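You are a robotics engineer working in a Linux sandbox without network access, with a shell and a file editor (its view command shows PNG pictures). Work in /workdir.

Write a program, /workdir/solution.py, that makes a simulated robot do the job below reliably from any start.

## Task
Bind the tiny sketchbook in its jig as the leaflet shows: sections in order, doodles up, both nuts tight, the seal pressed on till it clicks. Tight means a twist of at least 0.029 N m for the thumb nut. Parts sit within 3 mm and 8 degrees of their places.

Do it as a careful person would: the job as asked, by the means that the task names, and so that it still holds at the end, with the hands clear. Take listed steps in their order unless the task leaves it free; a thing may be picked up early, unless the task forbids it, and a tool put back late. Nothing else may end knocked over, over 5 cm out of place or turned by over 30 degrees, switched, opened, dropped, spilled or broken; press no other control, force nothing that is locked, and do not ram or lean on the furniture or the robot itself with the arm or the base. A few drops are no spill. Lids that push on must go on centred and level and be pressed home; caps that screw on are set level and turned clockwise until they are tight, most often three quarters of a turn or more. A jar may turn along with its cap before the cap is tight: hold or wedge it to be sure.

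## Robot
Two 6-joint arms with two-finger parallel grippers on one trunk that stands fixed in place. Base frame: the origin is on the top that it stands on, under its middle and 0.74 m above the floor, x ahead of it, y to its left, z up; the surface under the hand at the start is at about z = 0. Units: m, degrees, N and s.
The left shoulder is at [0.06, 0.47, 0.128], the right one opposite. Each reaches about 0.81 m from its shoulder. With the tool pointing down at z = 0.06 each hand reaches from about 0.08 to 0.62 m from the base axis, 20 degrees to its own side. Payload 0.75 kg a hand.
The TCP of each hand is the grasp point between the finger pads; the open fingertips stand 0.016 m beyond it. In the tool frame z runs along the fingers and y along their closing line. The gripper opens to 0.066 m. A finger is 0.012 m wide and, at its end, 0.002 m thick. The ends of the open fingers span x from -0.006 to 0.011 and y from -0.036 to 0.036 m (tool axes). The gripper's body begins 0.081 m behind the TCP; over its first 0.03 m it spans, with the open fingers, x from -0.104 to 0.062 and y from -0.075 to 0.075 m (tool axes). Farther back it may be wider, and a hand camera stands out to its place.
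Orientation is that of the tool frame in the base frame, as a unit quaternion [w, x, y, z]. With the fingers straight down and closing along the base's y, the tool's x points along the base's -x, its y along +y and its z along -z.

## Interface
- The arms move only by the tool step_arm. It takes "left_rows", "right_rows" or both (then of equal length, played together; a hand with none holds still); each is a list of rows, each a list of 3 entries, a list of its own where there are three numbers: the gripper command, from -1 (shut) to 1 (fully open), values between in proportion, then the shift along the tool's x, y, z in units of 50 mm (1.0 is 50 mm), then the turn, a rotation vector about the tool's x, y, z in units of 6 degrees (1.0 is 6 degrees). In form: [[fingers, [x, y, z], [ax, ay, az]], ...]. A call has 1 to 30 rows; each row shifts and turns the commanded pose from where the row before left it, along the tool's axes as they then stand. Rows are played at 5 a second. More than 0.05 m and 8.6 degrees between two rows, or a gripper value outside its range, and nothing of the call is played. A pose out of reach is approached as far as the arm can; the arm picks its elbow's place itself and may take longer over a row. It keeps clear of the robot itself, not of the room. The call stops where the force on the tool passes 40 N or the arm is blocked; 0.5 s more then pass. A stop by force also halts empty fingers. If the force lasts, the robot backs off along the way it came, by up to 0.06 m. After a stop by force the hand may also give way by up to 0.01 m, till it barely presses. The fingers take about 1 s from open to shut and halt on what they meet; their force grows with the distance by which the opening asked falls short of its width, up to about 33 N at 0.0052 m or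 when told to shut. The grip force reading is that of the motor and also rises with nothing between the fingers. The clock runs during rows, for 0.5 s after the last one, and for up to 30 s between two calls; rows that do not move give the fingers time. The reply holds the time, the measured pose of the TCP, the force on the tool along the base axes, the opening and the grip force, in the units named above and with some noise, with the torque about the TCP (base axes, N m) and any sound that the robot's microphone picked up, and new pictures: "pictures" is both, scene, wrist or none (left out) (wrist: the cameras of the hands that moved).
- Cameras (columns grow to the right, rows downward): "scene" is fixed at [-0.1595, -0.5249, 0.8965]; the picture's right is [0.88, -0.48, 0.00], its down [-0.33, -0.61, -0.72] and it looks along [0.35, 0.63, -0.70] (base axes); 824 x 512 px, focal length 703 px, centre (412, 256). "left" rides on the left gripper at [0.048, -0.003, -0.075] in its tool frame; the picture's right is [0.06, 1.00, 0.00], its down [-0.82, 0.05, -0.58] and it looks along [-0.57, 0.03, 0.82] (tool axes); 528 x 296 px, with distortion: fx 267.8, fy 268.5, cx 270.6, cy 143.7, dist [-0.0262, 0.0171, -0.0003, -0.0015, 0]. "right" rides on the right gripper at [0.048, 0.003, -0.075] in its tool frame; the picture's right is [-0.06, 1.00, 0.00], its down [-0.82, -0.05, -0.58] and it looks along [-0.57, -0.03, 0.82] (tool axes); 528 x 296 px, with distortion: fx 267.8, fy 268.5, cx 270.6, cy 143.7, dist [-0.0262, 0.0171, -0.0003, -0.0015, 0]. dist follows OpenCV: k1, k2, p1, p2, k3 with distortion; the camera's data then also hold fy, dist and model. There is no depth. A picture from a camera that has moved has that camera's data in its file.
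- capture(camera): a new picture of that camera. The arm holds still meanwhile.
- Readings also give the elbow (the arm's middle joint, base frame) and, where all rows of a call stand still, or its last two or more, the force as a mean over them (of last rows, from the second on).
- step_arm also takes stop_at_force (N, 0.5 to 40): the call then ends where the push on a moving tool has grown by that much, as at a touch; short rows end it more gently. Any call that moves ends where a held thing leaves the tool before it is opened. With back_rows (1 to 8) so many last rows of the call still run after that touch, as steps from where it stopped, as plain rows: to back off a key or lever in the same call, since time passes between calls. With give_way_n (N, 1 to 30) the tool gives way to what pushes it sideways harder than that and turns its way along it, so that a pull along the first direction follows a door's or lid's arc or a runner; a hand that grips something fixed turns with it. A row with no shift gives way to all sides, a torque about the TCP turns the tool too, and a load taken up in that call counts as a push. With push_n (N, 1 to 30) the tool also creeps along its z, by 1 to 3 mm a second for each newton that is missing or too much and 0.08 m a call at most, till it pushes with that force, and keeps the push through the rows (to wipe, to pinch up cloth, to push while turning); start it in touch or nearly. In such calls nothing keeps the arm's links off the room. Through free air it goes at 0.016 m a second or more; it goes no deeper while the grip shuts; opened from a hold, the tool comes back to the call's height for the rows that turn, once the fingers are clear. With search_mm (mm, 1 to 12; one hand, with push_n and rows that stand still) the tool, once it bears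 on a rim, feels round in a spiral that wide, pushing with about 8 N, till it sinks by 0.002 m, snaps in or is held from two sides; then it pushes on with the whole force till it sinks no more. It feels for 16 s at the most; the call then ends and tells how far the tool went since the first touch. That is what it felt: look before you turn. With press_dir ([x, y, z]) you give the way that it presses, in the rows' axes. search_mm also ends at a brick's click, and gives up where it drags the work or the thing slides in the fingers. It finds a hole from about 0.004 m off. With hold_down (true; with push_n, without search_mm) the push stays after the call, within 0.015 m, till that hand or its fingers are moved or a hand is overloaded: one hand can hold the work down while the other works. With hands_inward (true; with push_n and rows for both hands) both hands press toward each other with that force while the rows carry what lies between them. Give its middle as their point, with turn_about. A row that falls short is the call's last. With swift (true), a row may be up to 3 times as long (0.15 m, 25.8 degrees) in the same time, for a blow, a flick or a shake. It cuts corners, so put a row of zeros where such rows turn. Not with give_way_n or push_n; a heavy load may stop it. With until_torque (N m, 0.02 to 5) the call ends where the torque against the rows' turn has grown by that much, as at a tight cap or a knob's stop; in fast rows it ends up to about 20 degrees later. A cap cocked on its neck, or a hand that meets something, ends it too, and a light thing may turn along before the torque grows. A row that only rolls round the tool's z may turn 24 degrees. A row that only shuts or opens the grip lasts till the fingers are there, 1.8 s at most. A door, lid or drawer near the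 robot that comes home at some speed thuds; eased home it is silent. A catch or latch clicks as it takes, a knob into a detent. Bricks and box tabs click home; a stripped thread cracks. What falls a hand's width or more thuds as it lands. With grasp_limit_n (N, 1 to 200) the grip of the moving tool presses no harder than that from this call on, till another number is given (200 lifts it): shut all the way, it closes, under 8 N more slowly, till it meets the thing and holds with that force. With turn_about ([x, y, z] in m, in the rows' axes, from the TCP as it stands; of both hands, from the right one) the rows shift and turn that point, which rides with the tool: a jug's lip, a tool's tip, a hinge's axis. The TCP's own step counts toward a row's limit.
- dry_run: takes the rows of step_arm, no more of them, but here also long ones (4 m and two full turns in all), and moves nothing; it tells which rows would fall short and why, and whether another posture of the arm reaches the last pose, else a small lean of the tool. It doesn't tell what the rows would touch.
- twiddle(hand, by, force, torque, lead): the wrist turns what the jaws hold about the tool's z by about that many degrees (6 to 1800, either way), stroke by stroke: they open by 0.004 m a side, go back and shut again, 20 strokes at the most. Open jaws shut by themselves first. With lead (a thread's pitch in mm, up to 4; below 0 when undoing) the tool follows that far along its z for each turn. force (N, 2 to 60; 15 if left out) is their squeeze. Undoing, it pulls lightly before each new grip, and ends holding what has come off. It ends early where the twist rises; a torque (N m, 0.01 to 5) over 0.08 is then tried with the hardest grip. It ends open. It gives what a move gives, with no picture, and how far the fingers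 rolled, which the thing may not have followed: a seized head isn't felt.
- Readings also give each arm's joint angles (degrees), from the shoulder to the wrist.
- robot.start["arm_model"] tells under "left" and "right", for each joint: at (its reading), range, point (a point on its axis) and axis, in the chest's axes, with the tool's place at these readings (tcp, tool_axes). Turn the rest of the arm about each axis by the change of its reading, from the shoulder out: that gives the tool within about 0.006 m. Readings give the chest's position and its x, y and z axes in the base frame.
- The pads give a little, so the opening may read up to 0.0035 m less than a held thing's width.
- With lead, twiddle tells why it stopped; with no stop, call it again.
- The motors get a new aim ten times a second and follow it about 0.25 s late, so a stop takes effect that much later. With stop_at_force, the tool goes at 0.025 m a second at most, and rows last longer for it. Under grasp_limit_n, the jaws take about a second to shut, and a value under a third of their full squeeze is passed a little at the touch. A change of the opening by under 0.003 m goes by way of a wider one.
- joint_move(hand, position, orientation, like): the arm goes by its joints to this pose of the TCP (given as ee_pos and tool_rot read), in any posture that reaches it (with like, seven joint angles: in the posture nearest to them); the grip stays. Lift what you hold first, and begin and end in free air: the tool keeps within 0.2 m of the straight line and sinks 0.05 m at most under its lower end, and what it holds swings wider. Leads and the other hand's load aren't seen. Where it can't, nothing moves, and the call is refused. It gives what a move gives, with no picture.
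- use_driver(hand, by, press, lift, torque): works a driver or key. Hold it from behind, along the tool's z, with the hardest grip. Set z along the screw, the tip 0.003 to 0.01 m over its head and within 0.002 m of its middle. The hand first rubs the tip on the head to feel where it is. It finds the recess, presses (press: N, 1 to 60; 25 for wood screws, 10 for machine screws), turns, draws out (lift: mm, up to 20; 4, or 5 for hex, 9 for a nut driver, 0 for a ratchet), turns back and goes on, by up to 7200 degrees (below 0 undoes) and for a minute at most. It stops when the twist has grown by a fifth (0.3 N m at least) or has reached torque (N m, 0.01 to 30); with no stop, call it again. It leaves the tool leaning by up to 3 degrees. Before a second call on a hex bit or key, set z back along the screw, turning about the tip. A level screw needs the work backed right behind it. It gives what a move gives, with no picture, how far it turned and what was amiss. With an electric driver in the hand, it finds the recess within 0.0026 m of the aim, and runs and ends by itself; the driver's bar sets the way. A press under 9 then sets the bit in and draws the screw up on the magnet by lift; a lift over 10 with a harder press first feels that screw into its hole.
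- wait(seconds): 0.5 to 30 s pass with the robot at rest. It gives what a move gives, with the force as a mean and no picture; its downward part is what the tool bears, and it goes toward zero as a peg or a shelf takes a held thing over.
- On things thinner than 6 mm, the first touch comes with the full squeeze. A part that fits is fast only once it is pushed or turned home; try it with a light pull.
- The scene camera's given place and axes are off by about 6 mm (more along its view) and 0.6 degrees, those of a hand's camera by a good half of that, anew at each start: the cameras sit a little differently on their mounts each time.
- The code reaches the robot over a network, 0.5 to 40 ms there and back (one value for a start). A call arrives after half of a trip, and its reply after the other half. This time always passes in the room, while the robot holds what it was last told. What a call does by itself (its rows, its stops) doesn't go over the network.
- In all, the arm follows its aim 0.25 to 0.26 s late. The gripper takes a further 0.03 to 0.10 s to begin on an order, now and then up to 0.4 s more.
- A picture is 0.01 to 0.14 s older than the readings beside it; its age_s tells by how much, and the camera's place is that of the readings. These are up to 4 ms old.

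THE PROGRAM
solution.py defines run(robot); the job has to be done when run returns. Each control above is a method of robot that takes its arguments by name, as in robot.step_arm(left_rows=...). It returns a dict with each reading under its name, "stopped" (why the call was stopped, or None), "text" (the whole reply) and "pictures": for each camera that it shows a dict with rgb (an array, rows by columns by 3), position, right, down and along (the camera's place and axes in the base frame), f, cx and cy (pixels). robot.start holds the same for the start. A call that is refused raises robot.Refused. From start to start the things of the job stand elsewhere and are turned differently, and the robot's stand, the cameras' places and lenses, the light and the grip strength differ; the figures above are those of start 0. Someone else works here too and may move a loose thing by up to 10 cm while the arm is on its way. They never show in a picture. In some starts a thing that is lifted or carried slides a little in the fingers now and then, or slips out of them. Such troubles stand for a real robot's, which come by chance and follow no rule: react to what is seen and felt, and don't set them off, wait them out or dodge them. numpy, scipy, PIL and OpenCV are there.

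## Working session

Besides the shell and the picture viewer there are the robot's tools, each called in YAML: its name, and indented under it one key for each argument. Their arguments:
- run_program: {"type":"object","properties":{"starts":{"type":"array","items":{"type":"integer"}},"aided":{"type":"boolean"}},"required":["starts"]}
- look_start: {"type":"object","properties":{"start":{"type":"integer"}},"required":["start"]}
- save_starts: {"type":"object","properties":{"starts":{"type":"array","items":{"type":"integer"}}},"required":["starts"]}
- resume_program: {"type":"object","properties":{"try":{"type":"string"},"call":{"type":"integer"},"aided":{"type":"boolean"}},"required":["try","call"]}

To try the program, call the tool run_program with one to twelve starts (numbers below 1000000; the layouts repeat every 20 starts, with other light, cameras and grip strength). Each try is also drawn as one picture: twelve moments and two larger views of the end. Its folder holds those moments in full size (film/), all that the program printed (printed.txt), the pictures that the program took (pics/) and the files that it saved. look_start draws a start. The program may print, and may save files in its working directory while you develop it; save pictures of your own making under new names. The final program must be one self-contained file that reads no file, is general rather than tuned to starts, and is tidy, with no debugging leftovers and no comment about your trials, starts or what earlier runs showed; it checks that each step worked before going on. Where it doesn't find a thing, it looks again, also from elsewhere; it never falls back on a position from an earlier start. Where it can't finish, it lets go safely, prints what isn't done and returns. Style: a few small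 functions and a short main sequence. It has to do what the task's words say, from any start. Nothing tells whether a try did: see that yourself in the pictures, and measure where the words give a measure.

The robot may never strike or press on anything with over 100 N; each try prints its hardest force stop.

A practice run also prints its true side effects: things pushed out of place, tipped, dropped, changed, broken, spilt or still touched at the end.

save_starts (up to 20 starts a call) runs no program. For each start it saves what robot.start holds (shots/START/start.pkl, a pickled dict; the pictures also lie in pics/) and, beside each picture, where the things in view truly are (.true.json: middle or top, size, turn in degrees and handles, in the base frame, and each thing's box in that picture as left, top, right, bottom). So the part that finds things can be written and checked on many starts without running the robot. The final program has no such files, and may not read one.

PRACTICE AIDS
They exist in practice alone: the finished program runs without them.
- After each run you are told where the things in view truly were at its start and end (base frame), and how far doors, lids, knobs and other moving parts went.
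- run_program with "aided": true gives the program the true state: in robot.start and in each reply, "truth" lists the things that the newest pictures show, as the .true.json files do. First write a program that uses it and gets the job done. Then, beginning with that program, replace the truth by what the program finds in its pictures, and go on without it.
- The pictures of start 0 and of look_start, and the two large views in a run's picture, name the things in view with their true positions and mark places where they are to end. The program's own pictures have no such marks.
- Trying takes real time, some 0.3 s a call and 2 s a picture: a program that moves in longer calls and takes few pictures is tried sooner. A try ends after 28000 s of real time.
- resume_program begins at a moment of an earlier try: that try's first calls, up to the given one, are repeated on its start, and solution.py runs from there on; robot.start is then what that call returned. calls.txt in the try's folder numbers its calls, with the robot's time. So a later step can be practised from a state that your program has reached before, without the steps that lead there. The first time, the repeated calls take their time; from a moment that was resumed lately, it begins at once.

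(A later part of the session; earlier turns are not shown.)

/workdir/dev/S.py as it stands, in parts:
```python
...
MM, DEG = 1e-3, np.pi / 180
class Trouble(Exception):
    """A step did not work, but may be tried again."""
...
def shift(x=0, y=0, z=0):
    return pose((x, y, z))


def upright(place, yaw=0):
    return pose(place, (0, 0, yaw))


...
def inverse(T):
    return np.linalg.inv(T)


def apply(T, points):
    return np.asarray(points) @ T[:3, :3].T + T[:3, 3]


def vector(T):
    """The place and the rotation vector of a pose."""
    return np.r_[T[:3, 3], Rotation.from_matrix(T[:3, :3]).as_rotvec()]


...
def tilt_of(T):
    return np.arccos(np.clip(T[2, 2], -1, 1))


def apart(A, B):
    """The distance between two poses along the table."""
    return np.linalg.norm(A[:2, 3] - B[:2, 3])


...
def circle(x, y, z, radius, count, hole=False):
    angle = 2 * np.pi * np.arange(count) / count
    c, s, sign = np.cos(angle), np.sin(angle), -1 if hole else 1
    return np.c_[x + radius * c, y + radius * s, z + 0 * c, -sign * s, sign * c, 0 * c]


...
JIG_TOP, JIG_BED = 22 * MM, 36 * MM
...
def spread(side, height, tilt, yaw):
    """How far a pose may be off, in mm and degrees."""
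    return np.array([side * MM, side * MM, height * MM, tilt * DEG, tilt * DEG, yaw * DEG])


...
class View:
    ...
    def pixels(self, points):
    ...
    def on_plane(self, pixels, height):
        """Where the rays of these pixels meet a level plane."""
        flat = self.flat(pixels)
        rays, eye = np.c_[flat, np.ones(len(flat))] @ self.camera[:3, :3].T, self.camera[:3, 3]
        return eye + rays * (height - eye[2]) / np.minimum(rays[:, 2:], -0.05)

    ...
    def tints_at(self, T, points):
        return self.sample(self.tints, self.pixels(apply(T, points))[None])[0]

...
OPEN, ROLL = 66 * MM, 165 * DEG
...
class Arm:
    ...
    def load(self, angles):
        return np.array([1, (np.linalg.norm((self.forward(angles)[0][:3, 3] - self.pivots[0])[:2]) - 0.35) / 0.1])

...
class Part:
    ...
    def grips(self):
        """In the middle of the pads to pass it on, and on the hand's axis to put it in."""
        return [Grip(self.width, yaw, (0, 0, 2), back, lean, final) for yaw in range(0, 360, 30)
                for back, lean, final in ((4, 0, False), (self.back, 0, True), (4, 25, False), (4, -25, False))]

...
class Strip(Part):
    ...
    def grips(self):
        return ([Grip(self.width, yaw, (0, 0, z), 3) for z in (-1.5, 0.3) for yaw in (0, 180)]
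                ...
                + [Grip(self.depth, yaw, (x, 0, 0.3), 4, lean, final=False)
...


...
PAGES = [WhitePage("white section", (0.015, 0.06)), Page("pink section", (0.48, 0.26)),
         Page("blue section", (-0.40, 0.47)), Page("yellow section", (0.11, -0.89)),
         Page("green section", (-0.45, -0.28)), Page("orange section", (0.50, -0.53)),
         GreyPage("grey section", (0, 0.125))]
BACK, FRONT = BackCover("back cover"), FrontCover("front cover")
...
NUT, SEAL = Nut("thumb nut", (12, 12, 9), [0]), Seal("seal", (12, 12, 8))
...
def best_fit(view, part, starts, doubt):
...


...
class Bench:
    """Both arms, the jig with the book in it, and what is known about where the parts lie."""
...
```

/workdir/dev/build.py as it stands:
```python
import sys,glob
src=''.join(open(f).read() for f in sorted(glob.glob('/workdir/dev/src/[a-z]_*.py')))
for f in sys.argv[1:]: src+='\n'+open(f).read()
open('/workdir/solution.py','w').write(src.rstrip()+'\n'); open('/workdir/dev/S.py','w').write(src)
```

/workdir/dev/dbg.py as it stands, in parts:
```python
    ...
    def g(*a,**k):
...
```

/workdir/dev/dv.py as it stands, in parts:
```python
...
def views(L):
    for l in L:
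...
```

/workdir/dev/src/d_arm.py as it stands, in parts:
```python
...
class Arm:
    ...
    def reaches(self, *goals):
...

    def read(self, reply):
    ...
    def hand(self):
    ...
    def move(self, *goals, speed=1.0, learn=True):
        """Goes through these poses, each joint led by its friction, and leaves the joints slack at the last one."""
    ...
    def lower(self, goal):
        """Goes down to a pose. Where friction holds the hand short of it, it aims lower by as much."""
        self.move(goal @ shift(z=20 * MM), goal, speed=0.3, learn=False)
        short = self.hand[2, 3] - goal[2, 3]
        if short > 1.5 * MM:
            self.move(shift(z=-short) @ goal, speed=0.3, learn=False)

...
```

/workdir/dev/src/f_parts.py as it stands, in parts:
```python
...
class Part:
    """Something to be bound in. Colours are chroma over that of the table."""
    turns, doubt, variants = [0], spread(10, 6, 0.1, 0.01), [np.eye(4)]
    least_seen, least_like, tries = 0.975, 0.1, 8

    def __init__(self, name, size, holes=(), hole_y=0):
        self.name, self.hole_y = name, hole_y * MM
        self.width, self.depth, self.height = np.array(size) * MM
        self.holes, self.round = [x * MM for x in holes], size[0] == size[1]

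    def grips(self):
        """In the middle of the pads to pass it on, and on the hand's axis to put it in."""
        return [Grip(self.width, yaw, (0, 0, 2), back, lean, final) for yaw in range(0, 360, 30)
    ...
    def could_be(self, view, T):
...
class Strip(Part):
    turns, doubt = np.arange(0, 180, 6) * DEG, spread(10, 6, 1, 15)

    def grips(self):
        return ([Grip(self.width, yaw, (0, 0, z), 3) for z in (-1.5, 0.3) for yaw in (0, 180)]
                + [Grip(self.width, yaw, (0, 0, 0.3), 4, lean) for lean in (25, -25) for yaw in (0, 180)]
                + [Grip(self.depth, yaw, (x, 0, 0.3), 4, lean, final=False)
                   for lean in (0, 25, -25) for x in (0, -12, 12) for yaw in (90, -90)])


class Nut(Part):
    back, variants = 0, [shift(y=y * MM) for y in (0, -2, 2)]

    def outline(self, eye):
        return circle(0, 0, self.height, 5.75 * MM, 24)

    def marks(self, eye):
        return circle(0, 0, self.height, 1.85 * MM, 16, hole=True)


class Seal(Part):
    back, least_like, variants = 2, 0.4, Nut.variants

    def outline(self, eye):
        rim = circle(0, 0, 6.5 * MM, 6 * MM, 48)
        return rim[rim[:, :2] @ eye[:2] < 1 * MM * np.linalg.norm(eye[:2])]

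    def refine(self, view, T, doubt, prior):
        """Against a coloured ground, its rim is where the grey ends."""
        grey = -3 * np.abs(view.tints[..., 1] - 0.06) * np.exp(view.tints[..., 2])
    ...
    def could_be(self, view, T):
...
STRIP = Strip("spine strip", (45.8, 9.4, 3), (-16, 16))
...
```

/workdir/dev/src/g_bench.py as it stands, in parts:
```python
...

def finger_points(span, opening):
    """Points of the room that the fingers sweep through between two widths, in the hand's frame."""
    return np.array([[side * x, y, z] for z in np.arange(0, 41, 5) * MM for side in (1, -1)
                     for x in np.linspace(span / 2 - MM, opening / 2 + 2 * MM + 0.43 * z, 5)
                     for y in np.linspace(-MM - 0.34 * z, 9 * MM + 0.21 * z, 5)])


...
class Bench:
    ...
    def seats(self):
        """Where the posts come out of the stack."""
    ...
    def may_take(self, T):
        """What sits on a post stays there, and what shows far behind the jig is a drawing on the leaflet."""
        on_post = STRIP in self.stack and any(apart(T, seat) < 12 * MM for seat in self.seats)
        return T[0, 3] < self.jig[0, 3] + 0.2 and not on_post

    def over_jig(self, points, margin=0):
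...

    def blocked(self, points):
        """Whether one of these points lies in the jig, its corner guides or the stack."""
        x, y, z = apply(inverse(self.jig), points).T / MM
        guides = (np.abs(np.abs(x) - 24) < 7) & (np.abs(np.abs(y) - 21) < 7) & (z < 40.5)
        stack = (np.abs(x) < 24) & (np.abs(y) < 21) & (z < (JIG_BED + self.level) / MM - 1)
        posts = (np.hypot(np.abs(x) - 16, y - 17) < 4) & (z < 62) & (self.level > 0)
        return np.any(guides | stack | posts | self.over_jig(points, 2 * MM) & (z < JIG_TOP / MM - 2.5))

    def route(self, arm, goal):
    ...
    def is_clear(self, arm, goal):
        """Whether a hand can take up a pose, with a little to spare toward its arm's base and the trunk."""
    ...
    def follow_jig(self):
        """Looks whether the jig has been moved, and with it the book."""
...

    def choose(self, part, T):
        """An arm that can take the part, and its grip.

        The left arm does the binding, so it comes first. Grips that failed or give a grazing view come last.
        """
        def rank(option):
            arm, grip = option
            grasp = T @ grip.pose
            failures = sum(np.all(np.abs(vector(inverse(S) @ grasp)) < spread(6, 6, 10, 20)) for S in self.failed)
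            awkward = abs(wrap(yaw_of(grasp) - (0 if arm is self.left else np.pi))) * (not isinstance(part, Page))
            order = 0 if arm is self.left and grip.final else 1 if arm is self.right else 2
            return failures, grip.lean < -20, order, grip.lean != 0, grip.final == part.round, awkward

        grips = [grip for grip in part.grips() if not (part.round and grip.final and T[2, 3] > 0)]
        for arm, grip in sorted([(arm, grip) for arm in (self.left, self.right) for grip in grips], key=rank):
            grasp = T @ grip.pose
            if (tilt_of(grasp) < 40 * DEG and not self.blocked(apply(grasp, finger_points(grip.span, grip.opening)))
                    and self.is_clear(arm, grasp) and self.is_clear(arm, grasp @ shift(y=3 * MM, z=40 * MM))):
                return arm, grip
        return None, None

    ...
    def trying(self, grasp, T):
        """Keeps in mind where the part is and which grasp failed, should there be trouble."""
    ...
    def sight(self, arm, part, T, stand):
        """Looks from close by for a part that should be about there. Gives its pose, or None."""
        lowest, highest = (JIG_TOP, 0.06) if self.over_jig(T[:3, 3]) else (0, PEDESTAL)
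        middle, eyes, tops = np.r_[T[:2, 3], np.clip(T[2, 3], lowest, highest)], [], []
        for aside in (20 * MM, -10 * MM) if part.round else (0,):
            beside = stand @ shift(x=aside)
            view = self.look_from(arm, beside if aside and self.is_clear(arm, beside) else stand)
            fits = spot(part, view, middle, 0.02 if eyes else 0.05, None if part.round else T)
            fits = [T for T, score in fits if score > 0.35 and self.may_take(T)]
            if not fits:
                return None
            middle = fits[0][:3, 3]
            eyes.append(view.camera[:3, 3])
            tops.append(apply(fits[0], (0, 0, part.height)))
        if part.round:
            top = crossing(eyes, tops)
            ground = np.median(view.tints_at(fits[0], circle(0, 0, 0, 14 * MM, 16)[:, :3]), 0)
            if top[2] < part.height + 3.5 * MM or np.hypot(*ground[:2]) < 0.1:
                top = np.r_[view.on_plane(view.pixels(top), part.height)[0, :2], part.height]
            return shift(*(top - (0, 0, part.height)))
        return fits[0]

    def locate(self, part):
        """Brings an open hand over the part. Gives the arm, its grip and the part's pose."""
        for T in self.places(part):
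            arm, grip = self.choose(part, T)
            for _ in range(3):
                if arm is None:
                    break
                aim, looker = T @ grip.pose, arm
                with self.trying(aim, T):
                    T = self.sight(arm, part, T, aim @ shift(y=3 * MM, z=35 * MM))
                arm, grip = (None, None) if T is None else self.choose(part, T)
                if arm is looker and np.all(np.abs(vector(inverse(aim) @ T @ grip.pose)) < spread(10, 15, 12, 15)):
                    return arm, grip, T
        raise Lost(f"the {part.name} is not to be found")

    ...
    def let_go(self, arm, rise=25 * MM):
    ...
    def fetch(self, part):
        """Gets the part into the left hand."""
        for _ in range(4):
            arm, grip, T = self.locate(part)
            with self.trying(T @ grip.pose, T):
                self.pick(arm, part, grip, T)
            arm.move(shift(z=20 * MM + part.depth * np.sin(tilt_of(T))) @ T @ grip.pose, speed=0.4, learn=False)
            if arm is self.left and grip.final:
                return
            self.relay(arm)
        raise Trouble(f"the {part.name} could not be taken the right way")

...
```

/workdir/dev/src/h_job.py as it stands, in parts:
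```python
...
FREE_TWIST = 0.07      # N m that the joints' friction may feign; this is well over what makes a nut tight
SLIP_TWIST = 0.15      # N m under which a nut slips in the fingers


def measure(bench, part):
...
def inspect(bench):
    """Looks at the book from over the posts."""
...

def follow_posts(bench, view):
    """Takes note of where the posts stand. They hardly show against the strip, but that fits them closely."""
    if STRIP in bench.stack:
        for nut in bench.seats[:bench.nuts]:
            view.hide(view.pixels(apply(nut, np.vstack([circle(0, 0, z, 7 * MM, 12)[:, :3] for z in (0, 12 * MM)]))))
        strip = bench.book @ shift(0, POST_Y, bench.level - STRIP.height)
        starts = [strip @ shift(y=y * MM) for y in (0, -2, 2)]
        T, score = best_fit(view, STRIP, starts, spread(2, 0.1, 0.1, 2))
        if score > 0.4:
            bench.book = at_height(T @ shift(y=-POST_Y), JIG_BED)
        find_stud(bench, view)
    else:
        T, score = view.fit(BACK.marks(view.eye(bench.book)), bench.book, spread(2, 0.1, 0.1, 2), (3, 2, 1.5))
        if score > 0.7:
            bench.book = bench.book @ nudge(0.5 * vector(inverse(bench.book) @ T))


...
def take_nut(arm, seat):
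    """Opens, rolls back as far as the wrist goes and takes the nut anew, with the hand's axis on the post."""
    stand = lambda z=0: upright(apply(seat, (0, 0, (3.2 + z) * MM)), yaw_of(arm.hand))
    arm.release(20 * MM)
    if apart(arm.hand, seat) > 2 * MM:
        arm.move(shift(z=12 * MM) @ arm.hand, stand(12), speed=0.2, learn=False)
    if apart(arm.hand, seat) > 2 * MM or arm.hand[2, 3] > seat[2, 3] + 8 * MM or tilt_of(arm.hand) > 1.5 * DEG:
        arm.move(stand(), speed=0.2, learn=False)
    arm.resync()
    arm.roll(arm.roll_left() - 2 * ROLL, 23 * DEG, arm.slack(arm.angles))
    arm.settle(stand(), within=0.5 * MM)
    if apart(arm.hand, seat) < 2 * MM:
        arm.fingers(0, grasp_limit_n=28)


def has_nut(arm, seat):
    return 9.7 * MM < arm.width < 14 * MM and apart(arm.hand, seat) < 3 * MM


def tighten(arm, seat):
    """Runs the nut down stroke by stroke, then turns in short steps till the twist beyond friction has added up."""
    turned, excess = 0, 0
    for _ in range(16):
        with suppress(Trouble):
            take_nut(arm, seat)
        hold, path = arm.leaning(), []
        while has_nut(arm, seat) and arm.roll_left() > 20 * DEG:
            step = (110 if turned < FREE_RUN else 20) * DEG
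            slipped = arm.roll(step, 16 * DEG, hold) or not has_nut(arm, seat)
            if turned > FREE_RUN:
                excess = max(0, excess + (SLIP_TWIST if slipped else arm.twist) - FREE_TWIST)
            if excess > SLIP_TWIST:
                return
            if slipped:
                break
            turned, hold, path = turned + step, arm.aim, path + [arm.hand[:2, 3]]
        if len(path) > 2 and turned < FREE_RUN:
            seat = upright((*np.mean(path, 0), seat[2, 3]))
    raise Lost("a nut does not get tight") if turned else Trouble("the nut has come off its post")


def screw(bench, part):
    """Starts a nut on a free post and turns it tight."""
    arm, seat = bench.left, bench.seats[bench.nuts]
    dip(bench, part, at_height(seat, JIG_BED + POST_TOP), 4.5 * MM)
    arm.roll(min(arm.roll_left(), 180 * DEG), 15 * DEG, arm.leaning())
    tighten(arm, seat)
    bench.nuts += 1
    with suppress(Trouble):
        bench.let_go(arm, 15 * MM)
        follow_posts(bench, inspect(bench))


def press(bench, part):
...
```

```bash
cd /workdir/dev; python - <<'EOF'
import re
def sub(f,a,b):
    s=open('src/'+f).read(); assert s.count(a)==1,(f,a,s.count(a)); open('src/'+f,'w').write(s.replace(a,b))
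# nut: the hole must be darker than the face
sub('f_parts.py','''        return circle(0, 0, self.height, 1.85 * MM, 16, hole=True)

''','''        return circle(0, 0, self.height, 1.85 * MM, 16, hole=True)

    def looks_right(self, view, T):
        """Its hole is darker than its face."""
        face, hole = (np.median(view.tints_at(T, circle(0, 0, self.height, radius * MM, 12)[:, :3])[:, 2])
                      for radius in (3.4, 0.9))
        return self.could_be(view, T) and face > hole + 0.25

''')
sub('f_parts.py','''    least_seen, least_like, tries = 0.975, 0.1, 8
''','''    least_seen, least_like, least_score, tries = 0.975, 0.1, 0.35, 8
''')
sub('f_parts.py','''    turns, doubt = np.arange(0, 180, 6) * DEG, spread(10, 6, 1, 15)
''','''    turns, doubt, least_score = np.arange(0, 180, 6) * DEG, spread(10, 6, 1, 15), 0.6
''')
sub('d_arm.py','''        if short > 1.5 * MM:
''','''        if short > 1.5 * MM and self.reply[self.side + "_wrist_force"][2] < 12:
''')
sub('g_bench.py','''        """What sits on a post stays there, and what shows far behind the jig is a drawing on the leaflet."""
        on_post = STRIP in self.stack and any(apart(T, seat) < 12 * MM for seat in self.seats)
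        return T[0, 3] < self.jig[0, 3] + 0.2 and not on_post
''','''        """What sits on a post stays there. What shows far from the jig, or on the leaflet behind it, is no part."""
        on_post = STRIP in self.stack and any(apart(T, seat) < 12 * MM for seat in self.seats)
        return T[0, 3] < self.jig[0, 3] + 0.2 and apart(T, self.jig) < 0.5 and not on_post
''')
sub('g_bench.py','''    def blocked(self, points):
        """Whether one of these points lies in the jig, its corner guides or the stack."""
        x, y, z = apply(inverse(self.jig), points).T / MM
        guides = (np.abs(np.abs(x) - 24) < 7) & (np.abs(np.abs(y) - 21) < 7) & (z < 40.5)
        stack = (np.abs(x) < 24) & (np.abs(y) < 21) & (z < (JIG_BED + self.level) / MM - 1)
        posts = (np.hypot(np.abs(x) - 16, y - 17) < 4) & (z < 62) & (self.level > 0)
        return np.any(guides | stack | posts | self.over_jig(points, 2 * MM) & (z < JIG_TOP / MM - 2.5))
''','''    def ground(self, points):
        """The height of the book, the jig or the table under these points."""
        x, y, _ = apply(inverse(self.jig), points).T / MM
        book = JIG_BED + self.level - STRIP.height * (STRIP in self.stack) * (y < 11)
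        return np.where((np.abs(x) < 24) & (np.abs(y) < 21), book, JIG_TOP * self.over_jig(points))

    def blocked(self, points):
        """Whether one of these points lies in the jig, its corner guides or the book."""
        x, y, z = apply(inverse(self.jig), points).T / MM
        guides = (np.abs(np.abs(x) - 24) < 7) & (np.abs(np.abs(y) - 21) < 7) & (z < 40.5)
        book = (np.abs(x) < 24) & (np.abs(y) < 21) & (z < self.ground(points) / MM - 1)
        posts = (np.hypot(np.abs(x) - 16, y - 17) < 4) & (z < 62) & (self.level > 0)
        return np.any(guides | book | posts | self.over_jig(points, 2 * MM) & (z < JIG_TOP / MM - 2.5))
''')
sub('g_bench.py','''    def choose(self, part, T):
        """An arm that can take the part, and its grip.

        The left arm does the binding, so it comes first. Grips that failed or give a grazing view come last.
        """''','''    def choose(self, part, T, looker=None):
        """An arm that can take the part, and its grip.

        The arm that has just looked comes first, else the left one, which does the binding. Grips that failed come
        last, and before them those that lean or give a grazing view.
        """''')
sub('g_bench.py','''            return failures, grip.lean < -20, order, grip.lean != 0, grip.final == part.round, awkward
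''','''            return failures, grip.lean < -20, arm is not looker, grip.lean != 0, order, grip.final == part.round, awkward
''')
sub('g_bench.py','''            if (tilt_of(grasp) < 40 * DEG and not self.blocked(apply(grasp, finger_points(grip.span, grip.opening)))
                    and self.is_clear(arm, grasp) and self.is_clear(arm, grasp @ shift(y=3 * MM, z=40 * MM))):
''','''            if (tilt_of(grasp) < 40 * DEG and not self.blocked(apply(grasp, finger_points(grip.span, grip.opening)))
                    and arm.reaches(lifted(part, T) @ grip.pose)
                    and self.is_clear(arm, grasp) and self.is_clear(arm, grasp @ shift(y=3 * MM, z=40 * MM))):
''')
sub('g_bench.py','''def finger_points(''','''def lifted(part, T):
    """A part's pose once it is clear of what it lay on."""
    return shift(z=20 * MM + part.depth * np.sin(tilt_of(T))) @ T


def finger_points(''')
sub('g_bench.py','''arm.move(shift(z=20 * MM + part.depth * np.sin(tilt_of(T))) @ T @ grip.pose, speed=0.4, learn=False)''','''arm.move(lifted(part, T) @ grip.pose, speed=0.4, learn=False)''')
sub('g_bench.py','''if score > 0.35 and self.may_take(T)]''','''if score > part.least_score and self.may_take(T)]''')
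sub('g_bench.py','''            ground = np.median(view.tints_at(fits[0], circle(0, 0, 0, 14 * MM, 16)[:, :3]), 0)
            if top[2] < part.height + 3.5 * MM or np.hypot(*ground[:2]) < 0.1:
                top = np.r_[view.on_plane(view.pixels(top), part.height)[0, :2], part.height]
''','''            around = np.median(view.tints_at(fits[0], circle(0, 0, 0, 14 * MM, 16)[:, :3]), 0)
            least = self.ground(top) + part.height
            if top[2] < least + 3.5 * MM or np.hypot(*around[:2]) < 0.1:
                top = np.r_[view.on_plane(view.pixels(top), least)[0, :2], least]
''')
sub('g_bench.py','''            for _ in range(3):
                if arm is None:
                    break
                aim, looker = T @ grip.pose, arm
                with self.trying(aim, T):
                    T = self.sight(arm, part, T, aim @ shift(y=3 * MM, z=35 * MM))
                arm, grip = (None, None) if T is None else self.choose(part, T)
                if arm is looker and np.all(np.abs(vector(inverse(aim) @ T @ grip.pose)) < spread(10, 15, 12, 15)):
''','''            for allowed in np.outer((1, 1, 2, 2), spread(10, 15, 12, 15)):
                if arm is None:
                    break
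                aim, looker = T @ grip.pose, arm
                with self.trying(aim, T):
                    T = self.sight(arm, part, T, aim @ shift(y=3 * MM, z=35 * MM))
                arm, grip = (None, None) if T is None else self.choose(part, T, looker)
                if arm is looker and np.all(np.abs(vector(inverse(aim) @ T @ grip.pose)) < allowed):
''')
# nuts
sub('h_job.py','''def follow_posts(bench, view):
    """Takes note of where the posts stand. They hardly show against the strip, but that fits them closely."""
    if STRIP in bench.stack:
        for nut in bench.seats[:bench.nuts]:
''','''def follow_posts(bench, view, nuts=0):
    """Takes note of where the posts stand. They hardly show against the strip, but that fits them closely."""
    if STRIP in bench.stack:
        for nut in bench.seats[:nuts]:
''')
sub('h_job.py','''    if apart(arm.hand, seat) > 2 * MM or arm.hand[2, 3] > seat[2, 3] + 8 * MM or tilt_of(arm.hand) > 1.5 * DEG:
        arm.move(stand(), speed=0.2, learn=False)
''','''    height = arm.hand[2, 3] - seat[2, 3]
    if apart(arm.hand, seat) > 2 * MM or not 2 * MM < height < 8 * MM or tilt_of(arm.hand) > 1.5 * DEG:
        arm.move(stand(2.5), speed=0.2, learn=False)
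''')
sub('h_job.py','''def tighten(arm, seat):
    """Runs the nut down stroke by stroke, then turns in short steps till the twist beyond friction has added up."""
    turned, excess = 0, 0
    for _ in range(16):
        with suppress(Trouble):
            take_nut(arm, seat)
''','''def find_seat(bench):
    """Looks anew where the post stands on which a nut has been started."""
    with suppress(Trouble):
        bench.let_go(bench.left)
        bench.follow_jig()
        follow_posts(bench, inspect(bench), bench.nuts + 1)
    return bench.seats[bench.nuts]


def tighten(bench, seat):
    """Runs the nut down stroke by stroke, then turns in short steps till the twist beyond friction has added up."""
    arm, turned, excess = bench.left, 0, 0
    for _ in range(18):
        with suppress(Trouble):
            take_nut(arm, seat)
        if 1.5 * MM < arm.width < 4.5 * MM:
            raise Trouble("the nut has come off its post")
        if arm.width < NUT_HELD[0]:
            seat = find_seat(bench)
''')
sub('h_job.py','''    return 9.7 * MM < arm.width < 14 * MM and apart''','''    return NUT_HELD[0] < arm.width < NUT_HELD[1] and apart''')
sub('h_job.py','''SLIP_TWIST = 0.15      # N m under which a nut slips in the fingers
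''','''SLIP_TWIST = 0.15      # N m under which a nut slips in the fingers
NUT_HELD = 9.7 * MM, 14 * MM
''')
sub('h_job.py','''    tighten(arm, seat)
''','''    tighten(bench, seat)
''')
sub('h_job.py','''follow_posts(bench, inspect(bench))

''','''follow_posts(bench, inspect(bench), bench.nuts)

''')
EOF
python build.py dbg.py; awk 'length>120' src/*.py; grep -n "has come off\|does not get" src/h_job.py; cd ../runs; grep -h "fingers 0 ->" 02[59]_*/log.txt | awk '$7>15 || $8>15' | awk '{print int($5)}' | sort -n | uniq -c
```

```text
            return failures, grip.lean < -20, arm is not looker, grip.lean != 0, order, grip.final == part.round, awkward
155:            raise Trouble("the nut has come off its post")
171:    raise Lost("a nut does not get tight") if turned else Trouble("the nut has come off its post")
      2 0
      2 3
    326 10
    139 11
     33 35
      2 40
    217 44
     42 45
      2 46
      4 48
     28 49
```

```bash
cd /workdir/dev; sed -n 112,190p src/h_job.py; grep -n "def choose" -A24 src/g_bench.py; cd ../runs; grep -B8 "fingers 0 -> 3\.[0-9] " 02[59]_*/log.txt | grep "fingers 0\|spot" | cut -c1-150
```

```text
    for x, y in ((0, 0), (0, 0.9), (0, -0.9), (0.9, 0), (-0.9, 0)):
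        enter(bench, part, tip @ shift(x * MM, y * MM), depth)
        if arm.clicked or (inverse(tip) @ arm.hand @ arm.held)[2, 3] < -1.5 * MM:
            return
    raise Trouble(f"the {part.name} does not go on")


def take_nut(arm, seat):
    """Opens, rolls back as far as the wrist goes and takes the nut anew, with the hand's axis on the post."""
    stand = lambda z=0: upright(apply(seat, (0, 0, (3.2 + z) * MM)), yaw_of(arm.hand))
    arm.release(20 * MM)
    if apart(arm.hand, seat) > 2 * MM:
        arm.move(shift(z=12 * MM) @ arm.hand, stand(12), speed=0.2, learn=False)
    height = arm.hand[2, 3] - seat[2, 3]
    if apart(arm.hand, seat) > 2 * MM or not 2 * MM < height < 8 * MM or tilt_of(arm.hand) > 1.5 * DEG:
        arm.move(stand(2.5), speed=0.2, learn=False)
    arm.resync()
    arm.roll(arm.roll_left() - 2 * ROLL, 23 * DEG, arm.slack(arm.angles))
    arm.settle(stand(), within=0.5 * MM)
    if apart(arm.hand, seat) < 2 * MM:
        arm.fingers(0, grasp_limit_n=28)


def has_nut(arm, seat):
    return NUT_HELD[0] < arm.width < NUT_HELD[1] and apart(arm.hand, seat) < 3 * MM


def find_seat(bench):
    """Looks anew where the post stands on which a nut has been started."""
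    with suppress(Trouble):
        bench.let_go(bench.left)
        bench.follow_jig()
        follow_posts(bench, inspect(bench), bench.nuts + 1)
    return bench.seats[bench.nuts]


def tighten(bench, seat):
    """Runs the nut down stroke by stroke, then turns in short steps till the twist beyond friction has added up."""
    arm, turned, excess = bench.left, 0, 0
    for _ in range(18):
        with suppress(Trouble):
            take_nut(arm, seat)
        if 1.5 * MM < arm.width < 4.5 * MM:
            raise Trouble("the nut has come off its post")
        if arm.width < NUT_HELD[0]:
            seat = find_seat(bench)
        hold, path = arm.leaning(), []
        while has_nut(arm, seat) and arm.roll_left() > 20 * DEG:
            step = (110 if turned < FREE_RUN else 20) * DEG
            slipped = arm.roll(step, 16 * DEG, hold) or not has_nut(arm, seat)
            if turned > FREE_RUN:
                excess = max(0, excess + (SLIP_TWIST if slipped else arm.twist) - FREE_TWIST)
            if excess > SLIP_TWIST:
                return
            if slipped:
                break
            turned, hold, path = turned + step, arm.aim, path + [arm.hand[:2, 3]]
        if len(path) > 2 and turned < FREE_RUN:
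            seat = upright((*np.mean(path, 0), seat[2, 3]))
    raise Lost("a nut does not get tight") if turned else Trouble("the nut has come off its post")


def screw(bench, part):
    """Starts a nut on a free post and turns it tight."""
    arm, seat = bench.left, bench.seats[bench.nuts]
    dip(bench, part, at_height(seat, JIG_BED + POST_TOP), 4.5 * MM)
    arm.roll(min(arm.roll_left(), 180 * DEG), 15 * DEG, arm.leaning())
    tighten(bench, seat)
    bench.nuts += 1
    with suppress(Trouble):
        bench.let_go(arm, 15 * MM)
        follow_posts(bench, inspect(bench), bench.nuts)


def press(bench, part):
    """Sets the seal on the stud and presses it till it clicks."""
    arm = bench.left
    dip(bench, part, bench.stud, 3.5 * MM)
    arm.fingers(0, grasp_limit_n=25)
198:    def choose(self, part, T, looker=None):
199-        """An arm that can take the part, and its grip.
200-
201-        The arm that has just looked comes first, else the left one, which does the binding. Grips that failed come
202-        last, and before them those that lean or give a grazing view.
203-        """
204-        def rank(option):
205-            arm, grip = option
206-            grasp = T @ grip.pose
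207-            failures = sum(np.all(np.abs(vector(inverse(S) @ grasp)) < spread(6, 6, 10, 20)) for S in self.failed)
208-            awkward = abs(wrap(yaw_of(grasp) - (0 if arm is self.left else np.pi))) * (not isinstance(part, Page))
209-            order = 0 if arm is self.left and grip.final else 1 if arm is self.right else 2
210-            return failures, grip.lean < -20, arm is not looker, grip.lean != 0, order, grip.final == part.round, awkward
211-
212-        grips = [grip for grip in part.grips() if not (part.round and grip.final and T[2, 3] > 0)]
213-        for arm, grip in sorted([(arm, grip) for arm in (self.left, self.right) for grip in grips], key=rank):
214-            grasp = T @ grip.pose
215-            if (tilt_of(grasp) < 40 * DEG and not self.blocked(apply(grasp, finger_points(grip.span, grip.opening)))
216-                    and arm.reaches(lifted(part, T) @ grip.pose)
217-                    and self.is_clear(arm, grasp) and self.is_clear(arm, grasp @ shift(y=3 * MM, z=40 * MM))):
218-                return arm, grip
219-        return None, None
220-
221-    @contextmanager
222-    def trying(self, grasp, T):
025_start64/log.txt-  spot back cover [231.8 498.3  14.5] [  2.8 -20.2  -5. ] score 0.75
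025_start64/log.txt:  c66 fingers 0 -> 3.4 grip 7.7 z 35.1
025_start68/log.txt-  spot back cover [233. 490.  15.] [ -6.9 -32.5 148.1] score 0.66
025_start68/log.txt:  c151 fingers 0 -> 3.0 grip 10.7 z 22.7
```

```bash
cd /workdir/dev; python - <<'EOF'
def sub(f,a,b):
    s=open('src/'+f).read(); assert s.count(a)==1,(f,a,s.count(a)); open('src/'+f,'w').write(s.replace(a,b))
sub('g_bench.py','''    def choose(self, part, T, looker=None):
        """An arm that can take the part, and its grip.

        The arm that has just looked comes first, else the left one, which does the binding. Grips that failed come
        last, and before them those that lean or give a grazing view.
        """''','''    def choose(self, part, T, keep=None):
        """An arm that can take the part, and its grip.

        The arm to keep comes first, else the left one, which does the binding. Grips that failed come last, and
        before them those that lean or give a grazing view.
        """''')
sub('g_bench.py','arm is not looker, grip.lean != 0','arm is not keep, grip.lean != 0')
sub('g_bench.py','''            for allowed in np.outer((1, 1, 2, 2), spread(10, 15, 12, 15)):
''','''            for attempt, allowed in enumerate(np.outer((1, 1, 2, 2), spread(10, 15, 12, 15))):
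''')
sub('g_bench.py','self.choose(part, T, looker)','self.choose(part, T, looker if attempt else None)')
sub('h_job.py','''        if 1.5 * MM < arm.width < 4.5 * MM:
            raise Trouble("the nut has come off its post")
''','''        if not turned and 1.5 * MM < arm.width < 4.5 * MM:
            break
''')
EOF
python build.py dbg.py; awk 'length>120' src/*.py; python -m pyflakes S.py 2>/dev/null | head; cp -r src src_bak9
cat > t1.py <<'EOF'
from dv import *
b=Bench.__new__(Bench); b.jig=upright((0.312,0.149,0)); b.stack=[BACK]+PAGES+[FRONT,STRIP]
print(b.ground(np.array([0.3017,0.135,0.05])), b.ground(np.array([0.3017,0.166,0.05])), b.ground(np.array([0.27,0.1,0.05])),b.ground(np.array([0.1,0.1,0.05])))
T=shift(0.3017,0.135,0.0512)
print(sum(not b.blocked(apply(T@g.pose,finger_points(g.span,g.opening))) for g in SEAL.grips()))
b.stack=[]; print(b.ground(np.array([0.3017,0.135,0.05])), b.blocked(apply(upright((0.312,0.149,0.06)),finger_points(0,OPEN))))
L=views(pickle.load(open('/workdir/tmp/nuts.pkl','rb'))); R=[]
for l in L:
    h=inverse(l['hand'])@l['fits'][0][1]
    for y0 in (-0.5,0.4,1.3):
        T,s=best_fit(l['v'],NUT,l['hand']@shift(0,y0*MM,h[2,3])@np.array(NUT.variants),spread(3,0.1,0.1,0.01)*[0.1,1,1,1,1,1])
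        d=((inverse(l['hand'])@T)[1,3]-h[1,3])/MM; R.append(s)
        if abs(d)>0.4: print(l['run'],y0,round(d,1),round(s,2))
print(np.percentile(R,[0,2,10,50]))
EOF
python t1.py
```

```text
0.0512 0.054200000000000005 0.022 0.0
48
0.036000000000000004 False
023_start1 -0.5 -1.6 0.57
023_start1 0.4 -1.6 0.6
023_start1 1.3 -1.6 0.57
025_start67 1.3 1.2 0.3
025_start69 1.3 6.6 0.23
030_start104 -0.5 -3.5 0.43
030_start104 0.4 -3.8 0.41
030_start104 1.3 -3.6 0.42
[0.229 0.423 0.493 0.62 ]
```

```bash
cd /workdir/dev; sed -i 's/back, variants = 0, \[shift(y=y \* MM) for y in (0, -2, 2)\]/back, variants = 0, [shift(y=y * MM) for y in (0, -2, 2, -4, 4)]/; s/back, least_like, variants = 2, 0.4, Nut.variants$/back, least_like, variants = 2, 0.4, Nut.variants[:3]/' src/f_parts.py; python build.py dbg.py; grep -n "Nut.variants\|0, -2, 2, -4" src/f_parts.py; python t1.py | tail -8; rm -r src_bak9; cp -r src src_bak9; grep -c "DROP" ../solution.py
```

```text
101:    back, variants = 0, [shift(y=y * MM) for y in (0, -2, 2, -4, 4)]
117:    back, least_like, variants = 2, 0.4, Nut.variants[:3]
0.036000000000000004 False
023_start1 -0.5 -1.6 0.57
023_start1 0.4 -1.6 0.6
023_start1 1.3 -1.6 0.57
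030_start104 -0.5 -3.5 0.43
030_start104 0.4 -3.8 0.41
030_start104 1.3 -3.6 0.42
[0.392 0.431 0.508 0.622]
0
```

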